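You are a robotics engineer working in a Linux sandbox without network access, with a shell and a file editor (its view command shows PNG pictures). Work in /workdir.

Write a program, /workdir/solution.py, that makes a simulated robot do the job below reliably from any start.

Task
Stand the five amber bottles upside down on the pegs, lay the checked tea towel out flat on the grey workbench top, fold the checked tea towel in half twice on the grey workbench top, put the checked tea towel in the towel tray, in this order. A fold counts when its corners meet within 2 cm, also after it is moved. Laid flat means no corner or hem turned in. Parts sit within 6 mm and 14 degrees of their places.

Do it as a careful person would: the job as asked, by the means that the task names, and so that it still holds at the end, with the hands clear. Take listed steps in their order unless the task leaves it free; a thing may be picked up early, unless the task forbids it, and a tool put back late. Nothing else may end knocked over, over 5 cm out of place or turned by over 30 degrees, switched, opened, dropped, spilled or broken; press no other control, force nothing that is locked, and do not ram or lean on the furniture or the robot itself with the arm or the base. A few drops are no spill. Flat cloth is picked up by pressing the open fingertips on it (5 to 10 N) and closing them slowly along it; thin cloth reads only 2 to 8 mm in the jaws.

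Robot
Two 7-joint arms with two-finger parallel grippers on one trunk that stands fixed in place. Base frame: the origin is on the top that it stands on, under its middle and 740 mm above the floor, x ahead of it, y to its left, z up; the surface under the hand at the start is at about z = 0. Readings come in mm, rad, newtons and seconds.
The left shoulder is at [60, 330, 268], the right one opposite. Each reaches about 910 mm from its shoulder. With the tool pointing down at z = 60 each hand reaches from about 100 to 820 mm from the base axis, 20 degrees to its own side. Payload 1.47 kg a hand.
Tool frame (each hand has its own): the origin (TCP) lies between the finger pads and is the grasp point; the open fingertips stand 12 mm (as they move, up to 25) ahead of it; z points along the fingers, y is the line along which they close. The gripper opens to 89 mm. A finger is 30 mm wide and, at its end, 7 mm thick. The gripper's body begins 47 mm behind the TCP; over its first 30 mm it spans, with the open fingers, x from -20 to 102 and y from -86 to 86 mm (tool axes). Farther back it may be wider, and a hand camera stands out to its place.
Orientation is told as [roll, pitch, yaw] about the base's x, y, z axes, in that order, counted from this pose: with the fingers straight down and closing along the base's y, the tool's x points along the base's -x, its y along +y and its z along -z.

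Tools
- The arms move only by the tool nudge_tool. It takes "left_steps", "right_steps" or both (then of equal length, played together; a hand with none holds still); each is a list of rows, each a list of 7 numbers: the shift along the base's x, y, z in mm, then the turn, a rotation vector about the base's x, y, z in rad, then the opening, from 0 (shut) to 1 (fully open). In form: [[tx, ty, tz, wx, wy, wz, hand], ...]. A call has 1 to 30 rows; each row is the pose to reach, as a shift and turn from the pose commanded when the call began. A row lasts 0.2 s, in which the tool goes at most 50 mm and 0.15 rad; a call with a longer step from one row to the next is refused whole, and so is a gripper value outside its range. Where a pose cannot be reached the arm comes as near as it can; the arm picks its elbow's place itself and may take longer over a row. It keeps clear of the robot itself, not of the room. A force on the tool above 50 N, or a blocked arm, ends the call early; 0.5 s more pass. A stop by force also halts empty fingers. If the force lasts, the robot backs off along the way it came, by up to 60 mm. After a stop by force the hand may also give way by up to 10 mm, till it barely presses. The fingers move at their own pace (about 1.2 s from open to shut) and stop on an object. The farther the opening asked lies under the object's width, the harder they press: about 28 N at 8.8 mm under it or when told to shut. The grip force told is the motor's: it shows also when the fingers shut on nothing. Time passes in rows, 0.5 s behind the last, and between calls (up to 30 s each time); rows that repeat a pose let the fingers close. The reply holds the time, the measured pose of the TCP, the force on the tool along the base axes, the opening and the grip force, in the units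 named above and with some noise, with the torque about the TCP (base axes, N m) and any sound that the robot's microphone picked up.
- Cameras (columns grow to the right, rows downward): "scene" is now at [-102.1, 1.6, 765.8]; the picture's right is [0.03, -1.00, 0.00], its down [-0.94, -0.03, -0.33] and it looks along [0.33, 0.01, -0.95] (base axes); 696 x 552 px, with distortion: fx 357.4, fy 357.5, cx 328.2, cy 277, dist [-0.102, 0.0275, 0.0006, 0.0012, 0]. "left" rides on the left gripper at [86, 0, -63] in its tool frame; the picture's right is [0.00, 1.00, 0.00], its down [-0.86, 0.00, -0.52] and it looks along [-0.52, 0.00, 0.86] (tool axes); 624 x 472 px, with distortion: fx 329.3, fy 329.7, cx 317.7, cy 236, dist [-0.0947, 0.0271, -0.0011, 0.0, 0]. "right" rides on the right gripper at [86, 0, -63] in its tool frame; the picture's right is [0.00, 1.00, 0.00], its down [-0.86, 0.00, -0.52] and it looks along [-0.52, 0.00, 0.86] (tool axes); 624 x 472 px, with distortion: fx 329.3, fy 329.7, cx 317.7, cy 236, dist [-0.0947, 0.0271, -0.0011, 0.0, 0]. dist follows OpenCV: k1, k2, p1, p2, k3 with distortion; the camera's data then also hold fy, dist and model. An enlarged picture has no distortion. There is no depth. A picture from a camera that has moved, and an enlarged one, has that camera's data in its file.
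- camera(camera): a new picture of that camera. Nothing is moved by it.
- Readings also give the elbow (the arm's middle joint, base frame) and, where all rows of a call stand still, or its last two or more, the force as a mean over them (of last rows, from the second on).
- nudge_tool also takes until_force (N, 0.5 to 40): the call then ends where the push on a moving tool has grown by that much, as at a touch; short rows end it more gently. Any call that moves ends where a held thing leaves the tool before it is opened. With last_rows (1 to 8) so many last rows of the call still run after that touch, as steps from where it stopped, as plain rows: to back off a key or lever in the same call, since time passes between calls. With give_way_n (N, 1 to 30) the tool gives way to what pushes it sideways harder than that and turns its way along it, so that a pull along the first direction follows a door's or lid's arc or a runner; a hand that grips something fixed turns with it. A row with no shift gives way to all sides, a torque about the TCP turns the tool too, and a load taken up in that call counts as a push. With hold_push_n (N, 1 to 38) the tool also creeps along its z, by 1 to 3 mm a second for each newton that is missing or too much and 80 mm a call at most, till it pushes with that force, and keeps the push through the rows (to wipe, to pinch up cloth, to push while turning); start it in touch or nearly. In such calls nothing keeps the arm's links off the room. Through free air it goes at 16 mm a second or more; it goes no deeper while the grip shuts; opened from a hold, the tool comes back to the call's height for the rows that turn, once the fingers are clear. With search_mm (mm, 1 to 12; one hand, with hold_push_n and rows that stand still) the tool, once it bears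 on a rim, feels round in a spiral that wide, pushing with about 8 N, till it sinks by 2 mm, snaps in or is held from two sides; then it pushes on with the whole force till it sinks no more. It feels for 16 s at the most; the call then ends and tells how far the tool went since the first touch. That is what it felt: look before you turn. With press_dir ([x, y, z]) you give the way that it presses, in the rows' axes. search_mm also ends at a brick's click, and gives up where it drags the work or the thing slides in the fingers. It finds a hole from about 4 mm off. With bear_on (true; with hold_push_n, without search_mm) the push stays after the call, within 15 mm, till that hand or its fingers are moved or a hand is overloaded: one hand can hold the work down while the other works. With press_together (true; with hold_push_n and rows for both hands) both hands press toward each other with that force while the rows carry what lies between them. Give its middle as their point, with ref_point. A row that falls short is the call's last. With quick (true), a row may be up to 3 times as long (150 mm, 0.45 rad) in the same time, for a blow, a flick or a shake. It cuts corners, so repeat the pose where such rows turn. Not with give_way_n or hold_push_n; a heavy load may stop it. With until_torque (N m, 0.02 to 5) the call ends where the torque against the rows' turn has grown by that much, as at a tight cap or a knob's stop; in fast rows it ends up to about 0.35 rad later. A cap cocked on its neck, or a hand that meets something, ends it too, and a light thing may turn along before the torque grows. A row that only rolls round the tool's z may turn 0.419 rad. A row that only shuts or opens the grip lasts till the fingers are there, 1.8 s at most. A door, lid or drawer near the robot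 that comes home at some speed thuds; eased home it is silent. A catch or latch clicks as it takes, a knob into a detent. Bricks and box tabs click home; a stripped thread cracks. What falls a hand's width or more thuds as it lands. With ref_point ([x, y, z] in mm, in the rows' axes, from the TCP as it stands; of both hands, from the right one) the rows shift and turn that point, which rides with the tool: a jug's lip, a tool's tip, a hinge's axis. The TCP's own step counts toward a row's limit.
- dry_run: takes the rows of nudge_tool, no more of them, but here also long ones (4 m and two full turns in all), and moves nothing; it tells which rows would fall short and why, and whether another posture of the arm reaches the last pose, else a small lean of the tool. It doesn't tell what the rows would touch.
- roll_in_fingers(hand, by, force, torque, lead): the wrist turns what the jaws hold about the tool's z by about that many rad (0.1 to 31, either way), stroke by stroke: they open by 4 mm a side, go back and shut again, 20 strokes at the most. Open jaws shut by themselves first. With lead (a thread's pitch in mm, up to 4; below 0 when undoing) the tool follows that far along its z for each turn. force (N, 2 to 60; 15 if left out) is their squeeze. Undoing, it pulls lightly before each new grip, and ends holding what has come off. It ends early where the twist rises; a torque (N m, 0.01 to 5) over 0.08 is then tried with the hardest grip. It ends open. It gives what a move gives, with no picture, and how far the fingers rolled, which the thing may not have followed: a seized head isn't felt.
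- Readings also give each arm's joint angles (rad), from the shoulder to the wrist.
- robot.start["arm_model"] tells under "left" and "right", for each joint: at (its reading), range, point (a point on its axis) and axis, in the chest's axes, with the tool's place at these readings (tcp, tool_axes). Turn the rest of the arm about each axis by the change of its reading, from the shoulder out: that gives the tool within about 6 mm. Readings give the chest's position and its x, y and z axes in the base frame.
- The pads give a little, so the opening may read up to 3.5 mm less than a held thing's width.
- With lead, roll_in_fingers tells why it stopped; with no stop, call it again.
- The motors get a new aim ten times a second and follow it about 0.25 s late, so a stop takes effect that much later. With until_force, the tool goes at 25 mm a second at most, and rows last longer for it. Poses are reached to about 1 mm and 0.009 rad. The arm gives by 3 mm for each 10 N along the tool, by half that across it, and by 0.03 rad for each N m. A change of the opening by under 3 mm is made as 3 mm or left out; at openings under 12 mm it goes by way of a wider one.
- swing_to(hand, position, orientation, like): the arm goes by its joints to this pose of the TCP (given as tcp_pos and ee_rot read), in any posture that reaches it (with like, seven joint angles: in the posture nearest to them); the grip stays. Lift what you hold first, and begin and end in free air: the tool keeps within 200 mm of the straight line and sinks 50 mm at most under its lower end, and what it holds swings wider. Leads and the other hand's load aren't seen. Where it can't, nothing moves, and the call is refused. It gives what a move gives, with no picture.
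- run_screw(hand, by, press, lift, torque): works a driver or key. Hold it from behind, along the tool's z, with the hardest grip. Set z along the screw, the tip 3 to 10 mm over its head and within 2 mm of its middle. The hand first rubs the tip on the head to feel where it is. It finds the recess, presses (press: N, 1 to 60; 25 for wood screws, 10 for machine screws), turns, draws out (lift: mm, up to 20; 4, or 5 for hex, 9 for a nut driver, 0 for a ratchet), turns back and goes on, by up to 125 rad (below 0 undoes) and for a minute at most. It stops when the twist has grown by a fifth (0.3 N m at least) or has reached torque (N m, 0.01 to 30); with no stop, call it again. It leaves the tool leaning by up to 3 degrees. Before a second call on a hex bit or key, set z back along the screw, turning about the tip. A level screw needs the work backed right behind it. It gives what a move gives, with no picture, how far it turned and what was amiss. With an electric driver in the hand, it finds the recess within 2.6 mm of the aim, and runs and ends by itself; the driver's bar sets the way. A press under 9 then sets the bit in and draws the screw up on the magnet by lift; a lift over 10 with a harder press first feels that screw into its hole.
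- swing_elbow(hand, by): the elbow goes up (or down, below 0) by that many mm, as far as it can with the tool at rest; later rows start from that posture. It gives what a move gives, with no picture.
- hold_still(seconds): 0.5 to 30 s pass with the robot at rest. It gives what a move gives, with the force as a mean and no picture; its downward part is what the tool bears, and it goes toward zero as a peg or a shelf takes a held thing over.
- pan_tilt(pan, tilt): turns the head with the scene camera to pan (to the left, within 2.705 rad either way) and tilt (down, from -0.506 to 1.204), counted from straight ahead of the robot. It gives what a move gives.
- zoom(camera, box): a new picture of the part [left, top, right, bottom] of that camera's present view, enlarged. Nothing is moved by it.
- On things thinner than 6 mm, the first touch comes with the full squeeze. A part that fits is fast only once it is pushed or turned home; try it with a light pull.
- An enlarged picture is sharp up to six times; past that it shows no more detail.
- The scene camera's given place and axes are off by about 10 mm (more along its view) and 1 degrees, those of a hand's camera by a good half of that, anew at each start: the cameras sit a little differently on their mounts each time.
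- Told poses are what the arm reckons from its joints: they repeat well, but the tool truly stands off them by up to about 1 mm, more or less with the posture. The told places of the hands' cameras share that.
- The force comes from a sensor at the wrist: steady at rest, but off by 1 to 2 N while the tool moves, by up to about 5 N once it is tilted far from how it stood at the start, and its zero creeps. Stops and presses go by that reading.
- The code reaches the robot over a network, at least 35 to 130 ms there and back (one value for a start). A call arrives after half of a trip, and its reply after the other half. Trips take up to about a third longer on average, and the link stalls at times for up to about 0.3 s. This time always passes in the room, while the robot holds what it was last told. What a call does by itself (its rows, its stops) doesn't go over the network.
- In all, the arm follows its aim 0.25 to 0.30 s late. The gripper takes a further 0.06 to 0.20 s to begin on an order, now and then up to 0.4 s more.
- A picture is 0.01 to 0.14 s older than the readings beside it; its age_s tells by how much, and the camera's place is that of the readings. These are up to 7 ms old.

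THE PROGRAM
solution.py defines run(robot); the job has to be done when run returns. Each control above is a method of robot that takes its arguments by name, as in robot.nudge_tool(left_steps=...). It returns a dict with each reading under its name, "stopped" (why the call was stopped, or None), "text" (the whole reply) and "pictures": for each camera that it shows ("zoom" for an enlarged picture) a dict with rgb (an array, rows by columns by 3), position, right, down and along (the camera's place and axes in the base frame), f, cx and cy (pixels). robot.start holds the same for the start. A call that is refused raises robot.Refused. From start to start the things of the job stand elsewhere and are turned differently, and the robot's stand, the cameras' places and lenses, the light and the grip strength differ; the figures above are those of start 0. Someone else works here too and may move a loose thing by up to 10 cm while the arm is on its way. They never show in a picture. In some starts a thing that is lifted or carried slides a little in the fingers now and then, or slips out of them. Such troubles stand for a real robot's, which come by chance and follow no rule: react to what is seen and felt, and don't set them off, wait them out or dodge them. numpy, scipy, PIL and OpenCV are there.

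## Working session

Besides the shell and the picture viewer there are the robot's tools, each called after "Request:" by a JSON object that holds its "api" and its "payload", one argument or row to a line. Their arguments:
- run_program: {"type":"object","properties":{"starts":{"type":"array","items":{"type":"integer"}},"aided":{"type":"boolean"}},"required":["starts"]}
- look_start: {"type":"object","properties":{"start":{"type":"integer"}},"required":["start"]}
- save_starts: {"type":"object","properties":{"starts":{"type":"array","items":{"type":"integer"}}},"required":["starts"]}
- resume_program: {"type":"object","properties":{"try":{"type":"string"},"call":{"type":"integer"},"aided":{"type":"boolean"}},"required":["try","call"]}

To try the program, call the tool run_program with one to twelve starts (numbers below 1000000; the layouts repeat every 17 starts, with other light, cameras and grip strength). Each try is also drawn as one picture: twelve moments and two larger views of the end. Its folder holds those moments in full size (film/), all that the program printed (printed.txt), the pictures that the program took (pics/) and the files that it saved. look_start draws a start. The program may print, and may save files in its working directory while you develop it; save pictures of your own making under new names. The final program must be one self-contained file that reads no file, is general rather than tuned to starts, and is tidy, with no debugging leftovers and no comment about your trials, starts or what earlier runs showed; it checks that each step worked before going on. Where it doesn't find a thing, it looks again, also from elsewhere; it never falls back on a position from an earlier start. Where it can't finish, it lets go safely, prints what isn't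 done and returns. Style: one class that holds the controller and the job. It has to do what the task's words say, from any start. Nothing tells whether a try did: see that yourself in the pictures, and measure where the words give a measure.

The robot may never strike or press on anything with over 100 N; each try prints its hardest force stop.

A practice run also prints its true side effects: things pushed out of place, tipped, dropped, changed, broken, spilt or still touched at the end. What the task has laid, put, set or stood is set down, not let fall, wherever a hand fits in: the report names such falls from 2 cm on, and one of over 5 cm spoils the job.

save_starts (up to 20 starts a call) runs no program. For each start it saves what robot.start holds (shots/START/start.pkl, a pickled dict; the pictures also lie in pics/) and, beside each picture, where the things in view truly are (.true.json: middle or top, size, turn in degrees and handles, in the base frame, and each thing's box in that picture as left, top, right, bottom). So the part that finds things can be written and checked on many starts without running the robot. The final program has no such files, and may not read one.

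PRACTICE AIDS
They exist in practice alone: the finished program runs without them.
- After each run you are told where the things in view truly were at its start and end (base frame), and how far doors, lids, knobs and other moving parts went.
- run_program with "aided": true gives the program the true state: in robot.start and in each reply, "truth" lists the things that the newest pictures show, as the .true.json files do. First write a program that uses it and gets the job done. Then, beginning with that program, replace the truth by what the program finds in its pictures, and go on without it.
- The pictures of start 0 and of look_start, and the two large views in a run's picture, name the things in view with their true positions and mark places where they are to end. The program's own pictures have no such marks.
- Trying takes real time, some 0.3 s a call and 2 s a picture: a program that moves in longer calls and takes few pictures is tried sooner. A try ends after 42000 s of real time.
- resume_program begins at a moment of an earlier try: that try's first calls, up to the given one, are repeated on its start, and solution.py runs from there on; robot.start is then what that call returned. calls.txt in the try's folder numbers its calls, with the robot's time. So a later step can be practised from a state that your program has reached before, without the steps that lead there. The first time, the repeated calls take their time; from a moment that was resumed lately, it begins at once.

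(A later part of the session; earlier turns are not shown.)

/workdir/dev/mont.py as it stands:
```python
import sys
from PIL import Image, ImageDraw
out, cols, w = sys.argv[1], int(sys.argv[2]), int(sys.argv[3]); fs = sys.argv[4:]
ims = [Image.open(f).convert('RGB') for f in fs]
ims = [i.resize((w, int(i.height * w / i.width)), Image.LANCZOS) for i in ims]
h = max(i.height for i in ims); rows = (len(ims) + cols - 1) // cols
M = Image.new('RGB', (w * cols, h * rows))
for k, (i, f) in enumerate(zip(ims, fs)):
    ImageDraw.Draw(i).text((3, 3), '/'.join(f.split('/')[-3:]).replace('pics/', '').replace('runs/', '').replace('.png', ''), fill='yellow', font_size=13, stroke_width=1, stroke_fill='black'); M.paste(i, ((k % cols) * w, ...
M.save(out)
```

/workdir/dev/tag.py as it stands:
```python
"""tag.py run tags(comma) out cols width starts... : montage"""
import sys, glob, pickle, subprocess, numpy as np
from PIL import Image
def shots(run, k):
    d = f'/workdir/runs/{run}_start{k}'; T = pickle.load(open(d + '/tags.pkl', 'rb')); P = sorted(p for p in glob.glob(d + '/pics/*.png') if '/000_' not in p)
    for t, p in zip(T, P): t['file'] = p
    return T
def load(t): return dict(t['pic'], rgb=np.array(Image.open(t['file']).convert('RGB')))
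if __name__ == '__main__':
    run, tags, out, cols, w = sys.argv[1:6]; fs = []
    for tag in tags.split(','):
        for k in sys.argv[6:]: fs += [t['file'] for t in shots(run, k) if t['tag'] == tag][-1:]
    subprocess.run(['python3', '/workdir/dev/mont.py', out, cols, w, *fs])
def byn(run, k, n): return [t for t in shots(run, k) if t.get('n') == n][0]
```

Request:
{"api": "run_program", "payload": {
  "starts": [13,9,5,3,2,7,12,0,1,8,11,14],
  "aided": true
}}

```text
start 13: the program ran to its end; ended at 61 s after 25 calls; force stops 0; side effects: tea towel is still touched; picture: runs/018_start13/film.png
truly, at the start (base frame, mm): draining rack middle [227.0, -244.0, 52.0], turned -95.0 degrees; amber bottle middle [378.0, -404.0, 27.0], turned 82.0 degrees; amber bottle middle [386.0, -350.0, 27.0], turned 82.0 degrees; amber bottle middle [393.0, -298.0, 27.0], turned 82.0 degrees; amber bottle middle [401.0, -247.0, 27.0], turned 82.0 degrees; amber bottle middle [407.0, -198.0, 27.0], turned 82.0 degrees; checked tea towel middle [261.0, 110.0, 19.0], its own corners [[270.0, -32.0, 1.0], [325.0, 89.0, 2.0], [210.0, 199.0, 1.0], [190.0, 66.0, 1.0]], 27% lying open; grey workbench top top [123.0, 28.0, 0.0], turned 90.0 degrees; towel tray top [345.0, 426.0, 4.0], turned 91.0 degrees; rinsing board middle [320.0, -289.0, 8.0], turned 82.0 degrees; towel tray middle [345.0, 426.0, 13.0], turned 91.0 degrees
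truly, at the end (base frame, mm): draining rack middle [227.0, -244.0, 52.0], turned -95.0 degrees; amber bottle middle [378.0, -404.0, 27.0], turned 82.0 degrees; amber bottle middle [386.0, -350.0, 27.0], turned 82.0 degrees; amber bottle middle [393.0, -298.0, 27.0], turned 82.0 degrees; amber bottle middle [401.0, -247.0, 27.0], turned 82.0 degrees; amber bottle middle [407.0, -198.0, 27.0], turned 82.0 degrees; checked tea towel middle [503.0, -27.0, 101.0], its own corners [[566.0, -69.0, 265.0], [413.0, 38.0, 4.0], [460.0, 132.0, 11.0], [495.0, -20.0, 99.0]], 19% lying open; grey workbench top top [123.0, 28.0, 0.0], turned 90.0 degrees; towel tray top [345.0, 426.0, 4.0], turned 91.0 degrees; towel tray middle [345.0, 426.0, 13.0], turned 91.0 degrees; rinsing board middle [320.0, -289.0, 8.0], turned 82.0 degrees

start 9: the program ran to its end; ended at 57 s after 25 calls; force stops 0; side effects: tea towel is still touched; picture: runs/018_start9/film.png
truly, at the start (base frame, mm): draining rack middle [281.0, -339.0, 52.0], turned 104.0 degrees; amber bottle middle [456.0, -404.0, 27.0], turned 94.0 degrees; amber bottle middle [452.0, -349.0, 27.0], turned 94.0 degrees; amber bottle middle [448.0, -297.0, 27.0], turned 94.0 degrees; amber bottle middle [444.0, -245.0, 27.0], turned 94.0 degrees; amber bottle middle [441.0, -196.0, 27.0], turned 94.0 degrees; checked tea towel middle [261.0, 110.0, 19.0], its own corners [[270.0, -32.0, 1.0], [325.0, 89.0, 2.0], [210.0, 199.0, 1.0], [190.0, 66.0, 1.0]], 27% lying open; grey workbench top top [123.0, 28.0, 0.0], turned 90.0 degrees; towel tray top [347.0, 418.0, 4.0], turned 92.0 degrees; rinsing board middle [374.0, -304.0, 8.0], turned 94.0 degrees
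truly, at the end (base frame, mm): draining rack middle [281.0, -339.0, 52.0], turned 104.0 degrees; amber bottle middle [456.0, -404.0, 27.0], turned 94.0 degrees; amber bottle middle [452.0, -349.0, 27.0], turned 94.0 degrees; amber bottle middle [448.0, -297.0, 27.0], turned 94.0 degrees; amber bottle middle [444.0, -245.0, 27.0], turned 94.0 degrees; amber bottle middle [441.0, -196.0, 27.0], turned 94.0 degrees; checked tea towel middle [497.0, -16.0, 109.0], its own corners [[569.0, -95.0, 250.0], [445.0, 52.0, 1.0], [376.0, 85.0, 1.0], [542.0, -68.0, 129.0]], 19% lying open; grey workbench top top [123.0, 28.0, 0.0], turned 90.0 degrees; towel tray top [347.0, 418.0, 4.0], turned 92.0 degrees; towel tray middle [347.0, 418.0, 13.0], turned 92.0 degrees; rinsing board middle [374.0, -304.0, 8.0], turned 94.0 degrees

start 5: the program ran to its end; ended at 56 s after 25 calls; force stops 0; side effects: tea towel is still touched; picture: runs/018_start5/film.png
truly, at the start (base frame, mm): draining rack middle [228.0, -278.0, 52.0], turned 76.0 degrees; amber bottle middle [409.0, -381.0, 27.0], turned 88.0 degrees; amber bottle middle [411.0, -326.0, 27.0], turned 88.0 degrees; amber bottle middle [413.0, -274.0, 27.0], turned 88.0 degrees; amber bottle middle [414.0, -222.0, 27.0], turned 88.0 degrees; amber bottle middle [416.0, -173.0, 27.0], turned 88.0 degrees; checked tea towel middle [261.0, 110.0, 19.0], its own corners [[270.0, -32.0, 1.0], [325.0, 89.0, 2.0], [210.0, 199.0, 1.0], [190.0, 66.0, 1.0]], 27% lying open; grey workbench top top [123.0, 28.0, 0.0], turned 90.0 degrees; towel tray top [348.0, 367.0, 4.0], turned 87.0 degrees; rinsing board middle [339.0, -273.0, 8.0], turned 88.0 degrees; towel tray middle [348.0, 367.0, 13.0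], turned 87.0 degrees
truly, at the end (base frame, mm): draining rack middle [228.0, -278.0, 52.0], turned 76.0 degrees; amber bottle middle [409.0, -381.0, 27.0], turned 88.0 degrees; amber bottle middle [411.0, -326.0, 27.0], turned 88.0 degrees; amber bottle middle [413.0, -274.0, 27.0], turned 88.0 degrees; amber bottle middle [414.0, -222.0, 27.0], turned 88.0 degrees; amber bottle middle [416.0, -173.0, 27.0], turned 88.0 degrees; checked tea towel middle [497.0, -13.0, 98.0], its own corners [[562.0, -102.0, 263.0], [458.0, -4.0, 2.0], [329.0, 79.0, 1.0], [501.0, -87.0, 91.0]], 23% lying open; grey workbench top top [123.0, 28.0, 0.0], turned 90.0 degrees; towel tray top [348.0, 367.0, 4.0], turned 87.0 degrees; towel tray middle [348.0, 367.0, 13.0], turned 87.0 degrees; rinsing board middle [339.0, -273.0, 8.0], turned 88.0 degrees

start 3: the program ran to its end; ended at 207 s after 94 calls; force stops 0; side effects: none; picture: runs/018_start3/film.png
truly, at the start (base frame, mm): draining rack middle [264.0, -240.0, 52.0], turned 164.0 degrees; amber bottle middle [453.0, -377.0, 27.0], turned 87.0 degrees; amber bottle middle [456.0, -322.0, 27.0], turned 87.0 degrees; amber bottle middle [459.0, -270.0, 27.0], turned 87.0 degrees; amber bottle middle [462.0, -218.0, 27.0], turned 87.0 degrees; amber bottle middle [465.0, -169.0, 27.0], turned 87.0 degrees; checked tea towel middle [261.0, 110.0, 19.0], its own corners [[270.0, -32.0, 1.0], [325.0, 89.0, 2.0], [210.0, 199.0, 1.0], [190.0, 66.0, 1.0]], 27% lying open; grey workbench top top [123.0, 28.0, 0.0], turned 90.0 degrees; towel tray top [324.0, 399.0, 4.0], turned 91.0 degrees; rinsing board middle [385.0, -267.0, 8.0], turned 87.0 degrees; towel tray middle [324.0, 399.0, 13.0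], turned 91.0 degrees
truly, at the end (base frame, mm): draining rack middle [264.0, -240.0, 52.0], turned 164.0 degrees; amber bottle middle [453.0, -377.0, 27.0], turned 87.0 degrees; amber bottle middle [456.0, -322.0, 27.0], turned 87.0 degrees; amber bottle middle [459.0, -270.0, 27.0], turned 87.0 degrees; amber bottle middle [462.0, -218.0, 27.0], turned 87.0 degrees; amber bottle middle [465.0, -169.0, 27.0], turned 87.0 degrees; checked tea towel middle [379.0, 411.0, 13.0], its own corners [[324.0, 519.0, 6.0], [323.0, 518.0, 5.0], [311.0, 520.0, 29.0], [313.0, 498.0, 21.0]], 24% lying open; grey workbench top top [123.0, 28.0, 0.0], turned 90.0 degrees; towel tray top [324.0, 399.0, 4.0], turned 91.0 degrees; towel tray middle [324.0, 399.0, 13.0], turned 91.0 degrees; rinsing board middle [385.0, -267.0, 8.0], turned 87.0 degrees

start 2: the program ran to its end; ended at 57 s after 25 calls; force stops 0; side effects: tea towel is still touched; picture: runs/018_start2/film.png
truly, at the start (base frame, mm): draining rack middle [308.0, -229.0, 52.0], turned -98.0 degrees; amber bottle middle [415.0, -406.0, 27.0], turned 82.0 degrees; amber bottle middle [423.0, -351.0, 27.0], turned 82.0 degrees; amber bottle middle [431.0, -300.0, 27.0], turned 82.0 degrees; amber bottle middle [438.0, -248.0, 27.0], turned 82.0 degrees; amber bottle middle [445.0, -200.0, 27.0], turned 82.0 degrees; checked tea towel middle [261.0, 110.0, 19.0], its own corners [[270.0, -32.0, 1.0], [325.0, 89.0, 2.0], [211.0, 198.0, 1.0], [190.0, 63.0, 1.0]], 27% lying open; grey workbench top top [123.0, 28.0, 0.0], turned 90.0 degrees; towel tray top [348.0, 373.0, 4.0], turned 94.0 degrees; rinsing board middle [357.0, -290.0, 8.0], turned 82.0 degrees; towel tray middle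 [348.0, 373.0, 13.0], turned 94.0 degrees
truly, at the end (base frame, mm): draining rack middle [308.0, -229.0, 52.0], turned -98.0 degrees; amber bottle middle [415.0, -406.0, 27.0], turned 82.0 degrees; amber bottle middle [423.0, -351.0, 27.0], turned 82.0 degrees; amber bottle middle [431.0, -300.0, 27.0], turned 82.0 degrees; amber bottle middle [438.0, -248.0, 27.0], turned 82.0 degrees; amber bottle middle [445.0, -200.0, 27.0], turned 82.0 degrees; checked tea towel middle [511.0, 0.0, 109.0], its own corners [[566.0, -63.0, 256.0], [390.0, -4.0, 1.0], [396.0, 145.0, 1.0], [536.0, -64.0, 112.0]], 20% lying open; grey workbench top top [123.0, 28.0, 0.0], turned 90.0 degrees; towel tray top [348.0, 373.0, 4.0], turned 94.0 degrees; towel tray middle [348.0, 373.0, 13.0], turned 94.0 degrees; rinsing board middle [357.0, -290.0, 8.0], turned 82.0 degrees

start 7: the program ran to its end; ended at 56 s after 25 calls; force stops 0; side effects: tea towel is still touched; picture: runs/018_start7/film.png
truly, at the start (base frame, mm): draining rack middle [299.0, -253.0, 52.0], turned 112.0 degrees; amber bottle middle [445.0, -392.0, 27.0], turned 96.0 degrees; amber bottle middle [440.0, -337.0, 27.0], turned 96.0 degrees; amber bottle middle [435.0, -285.0, 27.0], turned 96.0 degrees; amber bottle middle [430.0, -233.0, 27.0], turned 96.0 degrees; amber bottle middle [425.0, -185.0, 27.0], turned 96.0 degrees; checked tea towel middle [261.0, 110.0, 19.0], its own corners [[270.0, -32.0, 1.0], [325.0, 89.0, 2.0], [210.0, 199.0, 1.0], [190.0, 66.0, 1.0]], 27% lying open; grey workbench top top [123.0, 28.0, 0.0], turned 90.0 degrees; towel tray top [360.0, 373.0, 4.0], turned 87.0 degrees; rinsing board middle [361.0, -294.0, 8.0], turned 96.0 degrees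; towel tray middle [360.0, 373.0, 13.0], turned 87.0 degrees
truly, at the end (base frame, mm): draining rack middle [299.0, -253.0, 52.0], turned 112.0 degrees; amber bottle middle [445.0, -392.0, 27.0], turned 96.0 degrees; amber bottle middle [440.0, -337.0, 27.0], turned 96.0 degrees; amber bottle middle [435.0, -285.0, 27.0], turned 96.0 degrees; amber bottle middle [430.0, -233.0, 27.0], turned 96.0 degrees; amber bottle middle [425.0, -185.0, 27.0], turned 96.0 degrees; checked tea towel middle [498.0, -12.0, 113.0], its own corners [[558.0, -68.0, 251.0], [459.0, 60.0, 1.0], [382.0, 85.0, 1.0], [527.0, -53.0, 134.0]], 16% lying open; grey workbench top top [123.0, 28.0, 0.0], turned 90.0 degrees; towel tray top [360.0, 373.0, 4.0], turned 87.0 degrees; towel tray middle [360.0, 373.0, 13.0], turned 87.0 degrees; rinsing board middle [361.0, -294.0, 8.0], turned 96.0 degrees

start 12: the program ran to its end; ended at 59 s after 25 calls; force stops 0; side effects: tea towel is still touched; picture: runs/018_start12/film.png
truly, at the start (base frame, mm): draining rack middle [369.0, -359.0, 52.0], turned -86.0 degrees; amber bottle middle [464.0, -373.0, 27.0], turned 94.0 degrees; amber bottle middle [460.0, -318.0, 27.0], turned 94.0 degrees; amber bottle middle [457.0, -266.0, 27.0], turned 94.0 degrees; amber bottle middle [453.0, -214.0, 27.0], turned 94.0 degrees; amber bottle middle [450.0, -165.0, 27.0], turned 94.0 degrees; checked tea towel middle [261.0, 110.0, 19.0], its own corners [[270.0, -32.0, 1.0], [325.0, 89.0, 2.0], [210.0, 199.0, 1.0], [190.0, 66.0, 1.0]], 27% lying open; grey workbench top top [123.0, 28.0, 0.0], turned 90.0 degrees; towel tray top [354.0, 383.0, 4.0], turned 95.0 degrees; rinsing board middle [383.0, -272.0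, 8.0], turned 94.0 degrees; towel tray middle [354.0, 383.0, 13.0], turned 95.0 degrees
truly, at the end (base frame, mm): draining rack middle [369.0, -359.0, 52.0], turned -86.0 degrees; amber bottle middle [464.0, -373.0, 27.0], turned 94.0 degrees; amber bottle middle [460.0, -318.0, 27.0], turned 94.0 degrees; amber bottle middle [457.0, -266.0, 27.0], turned 94.0 degrees; amber bottle middle [453.0, -214.0, 27.0], turned 94.0 degrees; amber bottle middle [450.0, -165.0, 27.0], turned 94.0 degrees; checked tea towel middle [508.0, -16.0, 111.0], its own corners [[560.0, -78.0, 250.0], [468.0, 58.0, 1.0], [371.0, 68.0, 1.0], [526.0, -66.0, 130.0]], 19% lying open; grey workbench top top [123.0, 28.0, 0.0], turned 90.0 degrees; towel tray top [354.0, 383.0, 4.0], turned 95.0 degrees; towel tray middle [354.0, 383.0, 13.0], turned 95.0 degrees; rinsing board middle [383.0, -272.0, 8.0], turned 94.0 degrees

start 0: the program ran to its end; ended at 59 s after 25 calls; force stops 0; side effects: tea towel is still touched; picture: runs/018_start0/film.png
truly, at the start (base frame, mm): draining rack middle [277.0, -320.0, 52.0], turned -101.0 degrees; amber bottle middle [452.0, -396.0, 27.0], turned 91.0 degrees; amber bottle middle [451.0, -341.0, 27.0], turned 91.0 degrees; amber bottle middle [450.0, -289.0, 27.0], turned 91.0 degrees; amber bottle middle [449.0, -237.0, 27.0], turned 91.0 degrees; amber bottle middle [448.0, -188.0, 27.0], turned 91.0 degrees; checked tea towel middle [263.0, 110.0, 23.0], its own corners [[270.0, -31.0, 1.0], [325.0, 90.0, 2.0], [213.0, 196.0, 16.0], [191.0, 89.0, 1.0]], 26% lying open; grey workbench top top [123.0, 28.0, 0.0], turned 90.0 degrees; towel tray top [328.0, 337.0, 4.0], turned 106.0 degrees; rinsing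 board middle [376.0, -292.0, 8.0], turned 91.0 degrees; towel tray middle [328.0, 337.0, 13.0], turned 106.0 degrees
truly, at the end (base frame, mm): draining rack middle [277.0, -320.0, 52.0], turned -101.0 degrees; amber bottle middle [452.0, -396.0, 27.0], turned 91.0 degrees; amber bottle middle [451.0, -341.0, 27.0], turned 91.0 degrees; amber bottle middle [450.0, -289.0, 27.0], turned 91.0 degrees; amber bottle middle [449.0, -237.0, 27.0], turned 91.0 degrees; amber bottle middle [448.0, -188.0, 27.0], turned 91.0 degrees; checked tea towel middle [515.0, -48.0, 104.0], its own corners [[565.0, -124.0, 257.0], [433.0, -73.0, 1.0], [343.0, 19.0, 2.0], [543.0, -108.0, 110.0]], 19% lying open; grey workbench top top [123.0, 28.0, 0.0], turned 90.0 degrees; towel tray top [328.0, 337.0, 4.0], turned 106.0 degrees; towel tray middle [328.0, 337.0, 13.0], turned 106.0 degrees; rinsing board middle [376.0, -292.0, 8.0], turned 91.0 degrees

start 1: the program ran to its end; ended at 56 s after 25 calls; force stops 0; side effects: tea towel is still touched; picture: runs/018_start1/film.png
truly, at the start (base frame, mm): draining rack middle [242.0, -357.0, 49.0], turned -90.0 degrees; amber bottle middle [464.0, -487.0, 27.0], turned 91.0 degrees; amber bottle middle [462.0, -432.0, 27.0], turned 91.0 degrees; amber bottle middle [461.0, -380.0, 27.0], turned 91.0 degrees; amber bottle middle [460.0, -328.0, 27.0], turned 91.0 degrees; amber bottle middle [459.0, -279.0, 27.0], turned 91.0 degrees; checked tea towel middle [263.0, 8.0, 21.0], its own corners [[270.0, -131.0, 1.0], [324.0, -11.0, 2.0], [210.0, 95.0, 1.0], [187.0, -40.0, 6.0]], 25% lying open; grey workbench top top [123.0, -72.0, 0.0], turned 90.0 degrees; towel tray top [302.0, 237.0, 4.0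], turned 82.0 degrees; painted t-shirt middle [160.0, -656.0, 32.0], its own corners (two of the hem, then the upper outer ends) [[239.0, -652.0, 1.0], [167.0, -660.0, 1.0], [111.0, -558.0, 1.0], [215.0, -733.0, 1.0]], the middle of its top edge [76.0, -634.0, 5.0], 21% lying open
truly, at the end (base frame, mm): draining rack middle [242.0, -357.0, 49.0], turned -90.0 degrees; amber bottle middle [464.0, -487.0, 27.0], turned 91.0 degrees; amber bottle middle [462.0, -432.0, 27.0], turned 91.0 degrees; amber bottle middle [461.0, -380.0, 27.0], turned 91.0 degrees; amber bottle middle [460.0, -328.0, 27.0], turned 91.0 degrees; amber bottle middle [459.0, -279.0, 27.0], turned 91.0 degrees; checked tea towel middle [513.0, -127.0, 109.0], its own corners [[563.0, -200.0, 265.0], [391.0, -86.0, 1.0], [422.0, -4.0, 1.0], [532.0, -190.0, 128.0]], 16% lying open; grey workbench top top [123.0, -72.0, 0.0], turned 90.0 degrees; towel tray top [302.0, 237.0, 4.0], turned 82.0 degrees; towel tray middle [302.0, 237.0, 13.0], turned 82.0 degrees; rinsing board middle [387.0, -383.0, 8.0], turned 91.0 degrees

start 8: the program ran to its end; ended at 57 s after 25 calls; force stops 0; side effects: tea towel is still touched; picture: runs/018_start8/film.png
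truly, at the start (base frame, mm): draining rack middle [240.0, -384.0, 50.0], turned -96.0 degrees; amber bottle middle [453.0, -493.0, 27.0], turned 91.0 degrees; amber bottle middle [452.0, -438.0, 27.0], turned 91.0 degrees; amber bottle middle [451.0, -386.0, 27.0], turned 91.0 degrees; amber bottle middle [450.0, -334.0, 27.0], turned 91.0 degrees; amber bottle middle [449.0, -285.0, 27.0], turned 91.0 degrees; checked tea towel middle [261.0, 10.0, 19.0], its own corners [[270.0, -132.0, 1.0], [325.0, -11.0, 2.0], [210.0, 99.0, 1.0], [189.0, -33.0, 1.0]], 27% lying open; grey workbench top top [123.0, -72.0, 0.0], turned 90.0 degrees; towel tray top [307.0, 286.0, 4.0], turned 85.0 degrees; rinsing board middle [377.0, -389.0, 8.0], turned 91.0 degrees
truly, at the end (base frame, mm): draining rack middle [240.0, -384.0, 50.0], turned -96.0 degrees; amber bottle middle [453.0, -493.0, 27.0], turned 91.0 degrees; amber bottle middle [452.0, -438.0, 27.0], turned 91.0 degrees; amber bottle middle [451.0, -386.0, 27.0], turned 91.0 degrees; amber bottle middle [450.0, -334.0, 27.0], turned 91.0 degrees; amber bottle middle [449.0, -285.0, 27.0], turned 91.0 degrees; checked tea towel middle [510.0, -129.0, 103.0], its own corners [[564.0, -183.0, 264.0], [435.0, -97.0, 5.0], [416.0, -26.0, 1.0], [502.0, -139.0, 99.0]], 17% lying open; grey workbench top top [123.0, -72.0, 0.0], turned 90.0 degrees; towel tray top [307.0, 286.0, 4.0], turned 85.0 degrees; towel tray middle [307.0, 286.0, 13.0], turned 85.0 degrees; rinsing board middle [377.0, -389.0, 8.0], turned 91.0 degrees

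start 11: the program ran to its end; ended at 261 s after 106 calls; force stops 0; side effects: none; picture: runs/018_start11/film.png
truly, at the start (base frame, mm): draining rack middle [240.0, -349.0, 52.0], turned 56.0 degrees; amber bottle middle [411.0, -487.0, 27.0], turned 78.0 degrees; amber bottle middle [422.0, -433.0, 27.0], turned 78.0 degrees; amber bottle middle [432.0, -382.0, 27.0], turned 78.0 degrees; amber bottle middle [443.0, -332.0, 27.0], turned 78.0 degrees; amber bottle middle [453.0, -284.0, 27.0], turned 78.0 degrees; checked tea towel middle [261.0, 10.0, 19.0], its own corners [[270.0, -132.0, 1.0], [325.0, -11.0, 2.0], [210.0, 98.0, 1.0], [189.0, -33.0, 1.0]], 27% lying open; grey workbench top top [123.0, -72.0, 0.0], turned 90.0 degrees; towel tray top [309.0, 267.0, 4.0], turned 91.0 degrees; rinsing board middle [360.0, -369.0, 8.0], turned 78.0 degrees; painted t-shirt middle [160.0, -656.0, 32.0], its own corners (two of the hem, then the upper outer ends) [[239.0, -652.0, 1.0], [167.0, -660.0, 1.0], [111.0, -558.0, 1.0], [215.0, -733.0, 1.0]], the middle of its top edge [76.0, -634.0, 5.0], 21% lying open; towel tray middle [309.0, 267.0, 13.0], turned 91.0 degrees
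truly, at the end (base frame, mm): draining rack middle [240.0, -349.0, 52.0], turned 56.0 degrees; amber bottle middle [411.0, -487.0, 27.0], turned 78.0 degrees; amber bottle middle [422.0, -433.0, 27.0], turned 78.0 degrees; amber bottle middle [432.0, -382.0, 27.0], turned 78.0 degrees; amber bottle middle [443.0, -332.0, 27.0], turned 78.0 degrees; amber bottle middle [453.0, -284.0, 27.0], turned 78.0 degrees; checked tea towel middle [356.0, 263.0, 11.0], its own corners [[285.0, 152.0, 5.0], [300.0, 147.0, 12.0], [261.0, 173.0, 5.0], [313.0, 173.0, 6.0]], 25% lying open; grey workbench top top [123.0, -72.0, 0.0], turned 90.0 degrees; towel tray top [309.0, 267.0, 4.0], turned 91.0 degrees; towel tray middle [309.0, 267.0, 13.0], turned 91.0 degrees; rinsing board middle [360.0, -369.0, 8.0], turned 78.0 degrees

start 14: the program ran to its end; ended at 49 s after 25 calls; force stops 0; side effects: tea towel is still touched; picture: runs/018_start14/film.png
truly, at the start (base frame, mm): draining rack middle [292.0, -387.0, 52.0], turned -103.0 degrees; amber bottle middle [437.0, -467.0, 27.0], turned 90.0 degrees; amber bottle middle [437.0, -413.0, 27.0], turned 90.0 degrees; amber bottle middle [437.0, -361.0, 27.0], turned 90.0 degrees; amber bottle middle [437.0, -309.0, 27.0], turned 90.0 degrees; amber bottle middle [437.0, -259.0, 27.0], turned 90.0 degrees; checked tea towel middle [261.0, 10.0, 19.0], its own corners [[270.0, -132.0, 1.0], [325.0, -11.0, 2.0], [210.0, 99.0, 1.0], [189.0, -33.0, 1.0]], 27% lying open; grey workbench top top [123.0, -72.0, 0.0], turned 90.0 degrees; towel tray top [318.0, 278.0, 4.0], turned 94.0 degrees; rinsing board middle [363.0, -362.0, 8.0], turned 90.0 degrees; painted t-shirt middle [160.0, -656.0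, 32.0], its own corners (two of the hem, then the upper outer ends) [[239.0, -652.0, 1.0], [167.0, -660.0, 1.0], [111.0, -558.0, 1.0], [215.0, -733.0, 1.0]], the middle of its top edge [76.0, -634.0, 5.0], 21% lying open; towel tray middle [318.0, 278.0, 13.0], turned 94.0 degrees
truly, at the end (base frame, mm): draining rack middle [292.0, -387.0, 52.0], turned -103.0 degrees; amber bottle middle [437.0, -467.0, 27.0], turned 90.0 degrees; amber bottle middle [437.0, -413.0, 27.0], turned 90.0 degrees; amber bottle middle [437.0, -361.0, 27.0], turned 90.0 degrees; amber bottle middle [437.0, -309.0, 27.0], turned 90.0 degrees; amber bottle middle [437.0, -259.0, 27.0], turned 90.0 degrees; checked tea towel middle [503.0, -108.0, 107.0], its own corners [[565.0, -174.0, 261.0], [431.0, -81.0, 3.0], [357.0, 21.0, 1.0], [500.0, -149.0, 107.0]], 20% lying open; grey workbench top top [123.0, -72.0, 0.0], turned 90.0 degrees; towel tray top [318.0, 278.0, 4.0], turned 94.0 degrees; towel tray middle [318.0, 278.0, 13.0], turned 94.0 degrees; rinsing board middle [363.0, -362.0, 8.0], turned 90.0 degrees
```

```bash
cd /workdir && for k in 13 9 5 2 7 12 0 1 8 14; do echo == $k; grep -E "^   T tip" runs/018_start$k/log.txt; done; for k in 3 11; do echo == $k; grep -E "^   " runs/018_start$k/log.txt; done; cat dev/pn.py; cat dev/lg.sh
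```

```text
== 13
   T tip [[566, -69, 265], [432, 31, 3], [398, 138, 1], [502, -65, 111]] 0.17 290.0 88.7 3.6
   T tip [[567, -68, 266], [416, 38, 4], [447, 126, 7], [489, -16, 103]] 0.18 289.0 88.7 3.6
   T tip [[566, -69, 265], [413, 38, 4], [460, 132, 11], [495, -19, 100]] 0.19 288.0 88.7 3.6
== 9
   T tip [[564, -96, 252], [450, 29, 1], [372, 82, 1], [526, -56, 132]] 0.18 286.0 88.9 2.8
   T tip [[569, -93, 248], [445, 41, 1], [378, 90, 1], [538, -63, 128]] 0.19 285.0 88.9 2.8
   T tip [[569, -95, 250], [445, 52, 1], [376, 85, 1], [540, -68, 129]] 0.19 285.0 88.9 2.8
== 5
   T tip [[564, -99, 254], [454, -12, 1], [336, 85, 1], [532, -93, 101]] 0.23 279.0 88.8 2.5
   T tip [[562, -102, 259], [457, -5, 3], [331, 86, 1], [518, -84, 92]] 0.23 278.0 88.8 2.5
   T tip [[562, -102, 263], [458, -4, 2], [329, 79, 1], [501, -88, 91]] 0.23 278.0 88.8 2.5
== 2
   T tip [[565, -63, 256], [423, 1, 1], [394, 121, 1], [510, -69, 115]] 0.18 284.0 88.8 3.1
   T tip [[566, -63, 255], [400, -3, 1], [395, 138, 1], [545, -66, 114]] 0.19 284.0 88.8 3.1
   T tip [[566, -63, 256], [390, -4, 1], [396, 145, 1], [536, -64, 112]] 0.2 285.0 88.8 3.1
== 7
   T tip [[558, -69, 254], [450, 56, 1], [382, 63, 1], [535, -56, 136]] 0.15 287.0 88.8 3.6
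   T tip [[558, -69, 251], [449, 70, 1], [387, 90, 1], [534, -52, 134]] 0.17 287.0 88.8 3.6
   T tip [[558, -68, 251], [459, 60, 1], [382, 85, 1], [529, -53, 135]] 0.16 287.0 88.8 3.6
== 12
   T tip [[559, -77, 253], [438, 1, 1], [346, 87, 7], [536, -77, 132]] 0.18 289.0 88.8 4.0
   T tip [[559, -78, 251], [461, 35, 1], [374, 66, 1], [525, -66, 132]] 0.18 290.0 88.8 4.0
   T tip [[560, -78, 250], [468, 58, 1], [371, 68, 1], [525, -67, 130]] 0.19 291.0 88.8 4.0
== 0
   T tip [[565, -123, 258], [421, -69, 1], [332, 49, 1], [543, -98, 121]] 0.22 298.0 88.8 3.5
   T tip [[566, -124, 257], [431, -62, 1], [351, 24, 5], [548, -101, 115]] 0.2 296.0 88.8 3.2
   T tip [[565, -124, 257], [433, -73, 1], [343, 19, 2], [548, -106, 111]] 0.19 295.0 88.8 3.2
== 1
   T tip [[564, -200, 264], [401, -83, 1], [419, -15, 1], [544, -193, 132]] 0.16 291.0 88.7 4.1
   T tip [[564, -200, 264], [389, -59, 1], [418, -8, 6], [536, -190, 129]] 0.15 290.0 88.7 4.1
   T tip [[563, -200, 264], [391, -86, 1], [422, -4, 1], [544, -195, 130]] 0.16 290.0 88.7 4.1
== 8
   T tip [[564, -183, 266], [444, -107, 1], [419, -12, 22], [503, -153, 104]] 0.17 290.0 88.8 3.2
   T tip [[563, -182, 263], [432, -95, 4], [419, -31, 1], [503, -129, 99]] 0.17 288.0 88.8 3.2
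   T tip [[564, -183, 263], [435, -97, 5], [416, -26, 1], [501, -139, 99]] 0.17 287.0 88.8 3.2
== 14
   T tip [[566, -173, 261], [439, -77, 2], [342, -15, 1], [509, -155, 110]] 0.15 288.0 88.8 3.3
   T tip [[565, -174, 260], [427, -75, 3], [352, 16, 1], [495, -142, 112]] 0.2 288.0 88.8 3.3
   T tip [[565, -174, 261], [431, -81, 3], [357, 21, 1], [498, -148, 108]] 0.2 288.0 88.8 3.3
== 3
   T scene [[270, -32, 1], [325, 89, 2], [210, 199, 1], [190, 66, 1]] 0.27 79.0 88.9 88.9
   T heap [[270, -32, 1], [325, 89, 2], [210, 199, 1], [190, 66, 1]] 0.27 79.0 88.9 88.9
   T tip [[563, -86, 244], [436, -40, 1], [345, 129, 1], [477, -3, 27]] 0.23 282.0 88.9 9.2
   diagonal 447.02
   T laid [[508, -65, 55], [299, 263, 11], [477, 391, 68], [279, 107, 1]] 0.49 90.0 2.9 2.4
   side 291.45
   T laid [[508, -65, 55], [305, 263, 8], [517, 431, 8], [276, 104, 1]] 0.55 84.0 54.3 2.4
   side 292.06
   short 261.55
   T flat [[155, -88, 1], [539, -105, 2], [551, 206, 1], [102, 201, 1]] 0.97 20.0 59.6 60.1
   variant a
   T fold1 [[519, 156, 2], [516, 164, 2], [204, 161, 6], [218, 140, 11]] 0.5 17.0 56.3 56.1
   start_x 290
   T hang2 [[299, 158, 29], [294, 170, 38], [274, 166, 31], [267, 144, 38]] 0.07 188.0 5.3 3.5
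   T fold2 [[367, 168, 1], [381, 175, 1], [360, 170, 7], [375, 141, 9]] 0.27 22.0 65.6 66.4
   SPREAD 35.44
   T hang3 [[208, 509, 86], [202, 514, 92], [193, 514, 89], [187, 491, 94]] 0.08 205.0 7.7 10.3
   T tray [[324, 519, 6], [323, 518, 5], [311, 520, 29], [313, 498, 21]] 0.24 42.0 60.1 60.1
   SPREAD 28.05
== 11
   T scene [[270, -132, 1], [325, -11, 2], [210, 98, 1], [189, -33, 1]] 0.27 80.0 88.8 88.8
   T heap [[270, -132, 1], [325, -11, 2], [210, 98, 1], [189, -33, 1]] 0.27 80.0 88.8 88.8
   T tip [[564, -188, 255], [407, -123, 1], [347, 11, 1], [483, -128, 7]] 0.23 278.0 88.8 2.8
   T tip [[565, -190, 254], [404, -114, 1], [341, 54, 1], [489, -113, 5]] 0.24 277.0 88.8 2.8
   diagonal 444.93
   T laid [[494, -170, 56], [319, 163, 10], [473, 298, 68], [291, 21, 1]] 0.46 91.0 3.2 2.4
   side 284.1
   T laid [[493, -172, 58], [328, 161, 21], [536, 320, -31], [284, 10, 1]] 0.54 81.0 54.4 2.4
   side 282.94
   short 260.56
   T flat [[126, -188, 1], [525, -227, 3], [555, 83, -14], [120, 115, 1]] 0.95 32.0 59.6 60.4
   variant b
   T flat2 [[81, -192, 6], [516, -227, 3], [553, 82, -5], [115, 112, 1]] 0.98 15.0 19.6 20.4
   T fold1 [[206, -128, 1], [211, -136, 4], [523, -135, 12], [514, -113, 13]] 0.5 17.0 55.6 56.4
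   start_x 290
   T hang2 [[266, -136, 13], [263, -141, 30], [288, -137, 30], [294, -120, 33]] 0.06 186.0 9.6 4.4
   T fold2 [[344, -139, 1], [360, -143, 7], [379, -138, 1], [378, -114, 1]] 0.29 21.0 66.4 65.6
   SPREAD 42.2
   T hang3 [[186, 161, 60], [180, 155, 81], [196, 178, 28], [209, 174, 81]] 0.08 203.0 7.6 11.2
   T tray [[285, 152, 5], [300, 147, 12], [261, 173, 5], [313, 173, 6]] 0.25 38.0 60.4 59.6
   SPREAD 52.01
"""pn.py run out cols width k:n,n ... : montage by call number"""
import sys, subprocess; sys.path.insert(0,'/workdir/dev')
from tag import *
run,out,cols,w=sys.argv[1:5]; fs=[]
for a in sys.argv[5:]:
    k,ns=a.split(':'); T=shots(run,k)
    for n in ns.split(','): fs+=[t['file'] for t in T if str(t.get('n'))==n or t['tag']==n]
subprocess.run(['python3','/workdir/dev/mont.py',out,cols,w,*fs])
#!/bin/bash
# lg.sh run k : the notes, stops and the moves' ends in short
grep -v "^  File\|^    [~a-z]\|   bottle \[" /workdir/runs/$1_start$2/log.txt | grep "^   \|stopped\|Error" | sed 's/the commanded pose.*far along as//; s/the force on the tool changed by as much as was asked;/FORCE/; s/ q\[.*//' | cut -c1-${3:-150}
```

```bash
cd /workdir && python3 dev/pn.py 018 /tmp/a.png 4 480 13:14,19,24,tip 9:tip 5:tip 2:tip 7:tip 2>&1 | tail -3; grep -n "zoom" runs/018_start13/log.txt | head; cat dev/mont.py dev/tag.py
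```

```text
11:#10 _shot zoom t=19.7 r2  
21:#19 _shot zoom t=46.5 r2  
25:#22 _shot zoom t=53.5 r2  
29:#25 _shot zoom t=60.6 r2  
import sys
from PIL import Image, ImageDraw
out, cols, w = sys.argv[1], int(sys.argv[2]), int(sys.argv[3]); fs = sys.argv[4:]
ims = [Image.open(f).convert('RGB') for f in fs]
ims = [i.resize((w, int(i.height * w / i.width)), Image.LANCZOS) for i in ims]
h = max(i.height for i in ims); rows = (len(ims) + cols - 1) // cols
M = Image.new('RGB', (w * cols, h * rows))
for k, (i, f) in enumerate(zip(ims, fs)):
    ImageDraw.Draw(i).text((3, 3), '/'.join(f.split('/')[-3:]).replace('pics/', '').replace('runs/', '').replace('.png', ''), fill='yellow', font_size=13, stroke_width=1, stroke_fill='black'); M.paste(i, ((k % cols) * w, (k // cols) * h))
M.save(out)
"""tag.py run tags(comma) out cols width starts... : montage"""
import sys, glob, pickle, subprocess, numpy as np
from PIL import Image
def shots(run, k):
    d = f'/workdir/runs/{run}_start{k}'; T = pickle.load(open(d + '/tags.pkl', 'rb')); P = sorted(p for p in glob.glob(d + '/pics/*.png') if '/000_' not in p)
    for t, p in zip(T, P): t['file'] = p
    return T
def load(t): return dict(t['pic'], rgb=np.array(Image.open(t['file']).convert('RGB')))
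if __name__ == '__main__':
    run, tags, out, cols, w = sys.argv[1:6]; fs = []
    for tag in tags.split(','):
        for k in sys.argv[6:]: fs += [t['file'] for t in shots(run, k) if t['tag'] == tag][-1:]
    subprocess.run(['python3', '/workdir/dev/mont.py', out, cols, w, *fs])
def byn(run, k, n): return [t for t in shots(run, k) if t.get('n') == n][0]
```

View /tmp/a.png

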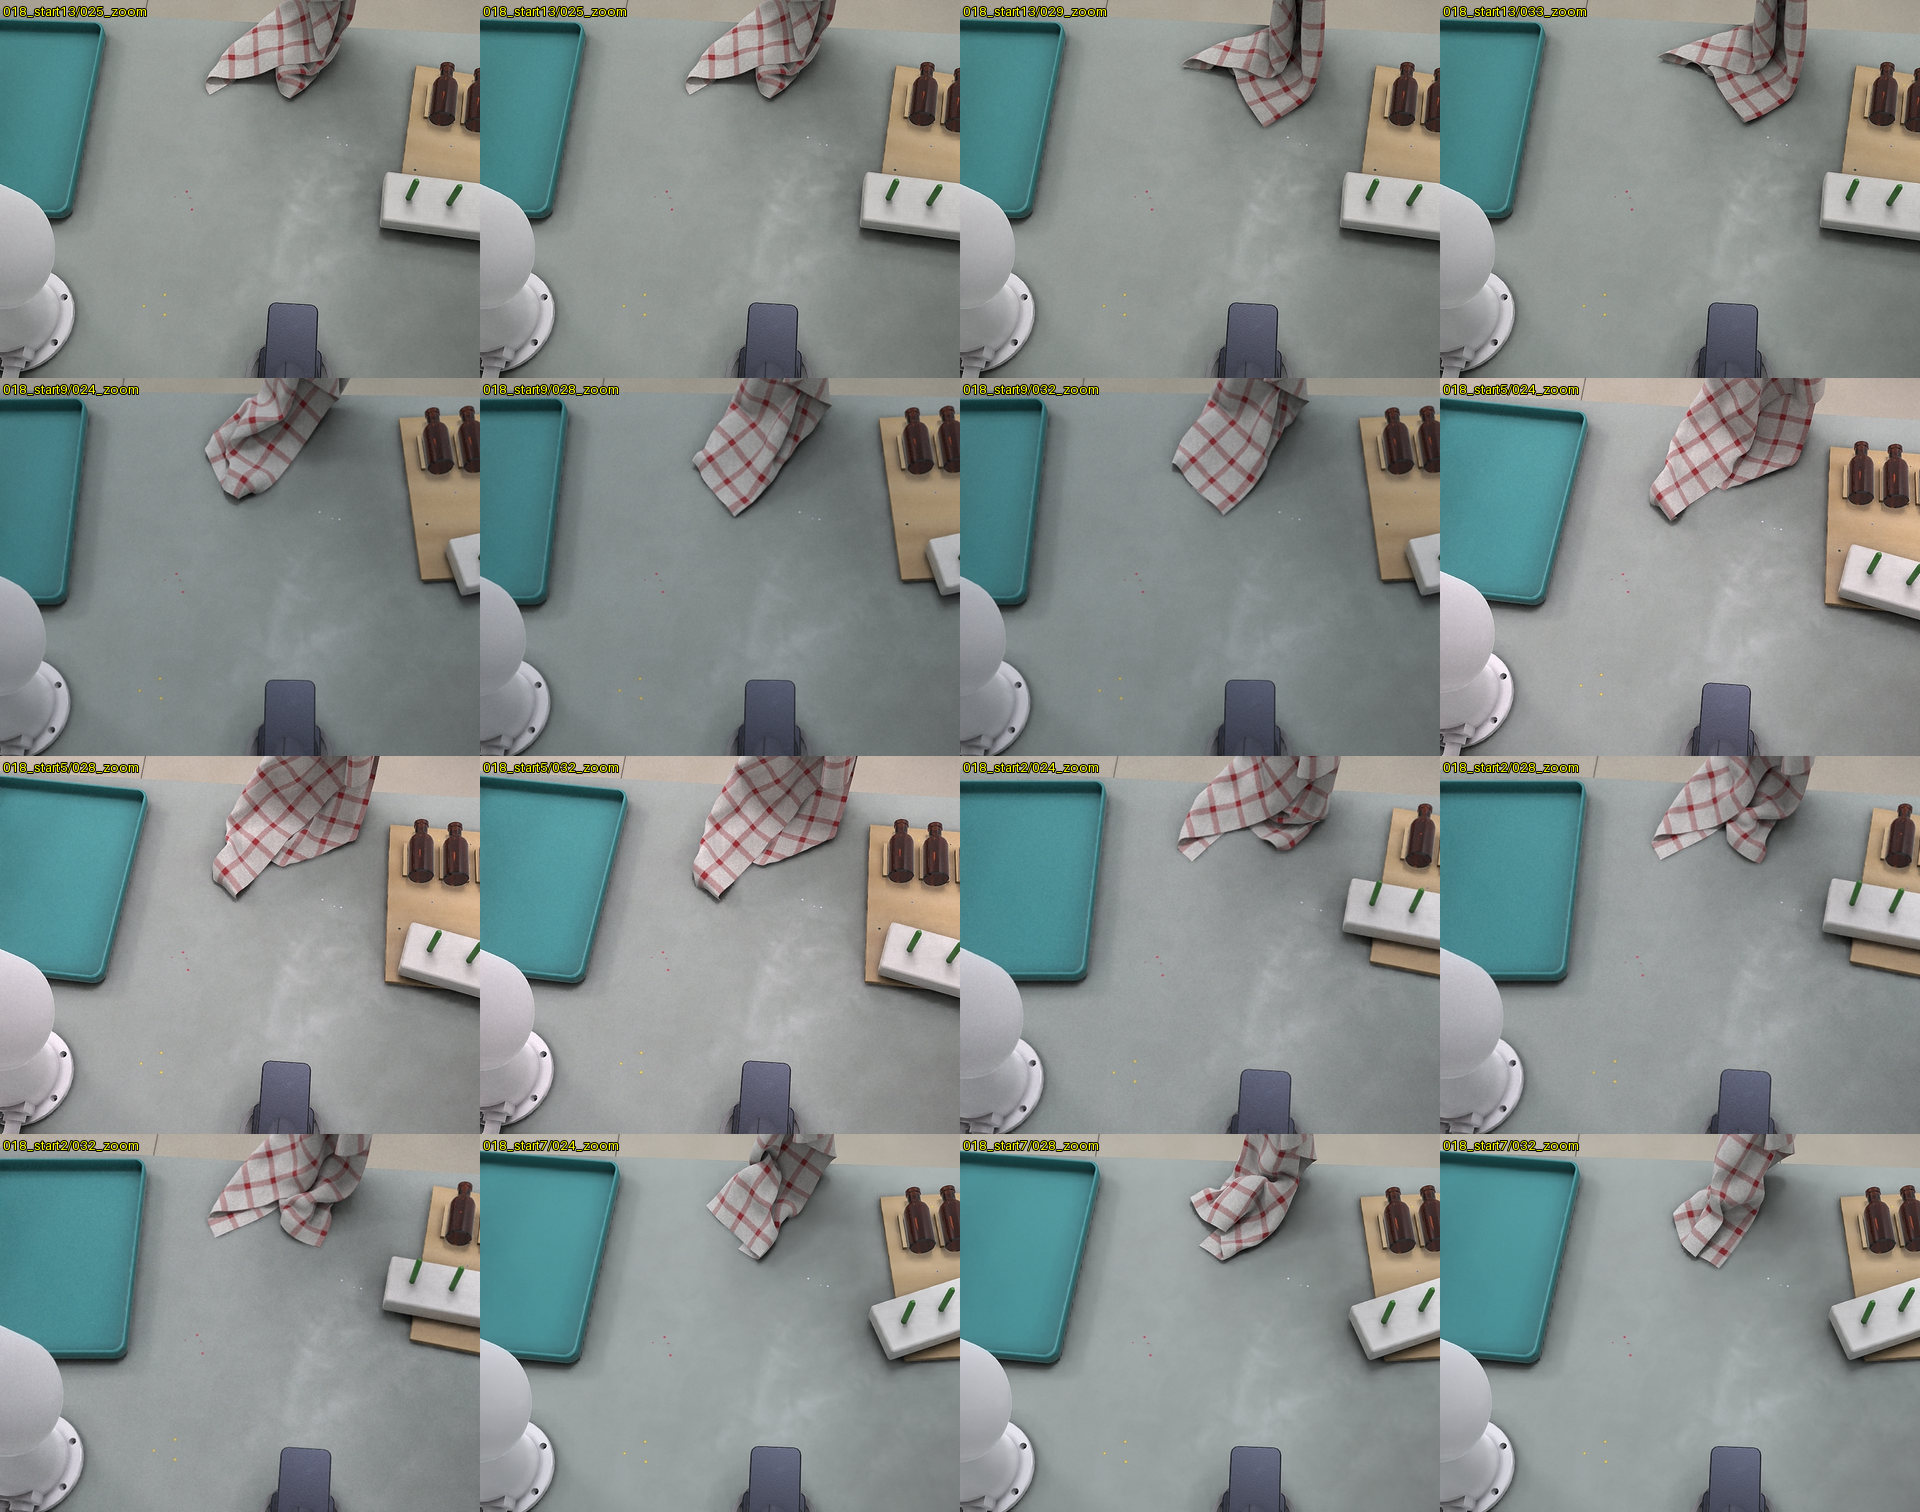

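```bash
cd /workdir && python3 dev/pn.py 018 /tmp/a.png 3 640 3:flat,fold1,fold2 11:flat,fold1,fold2 3:stack,tray 2>&1 | tail -3
```

```text
(no output)
```

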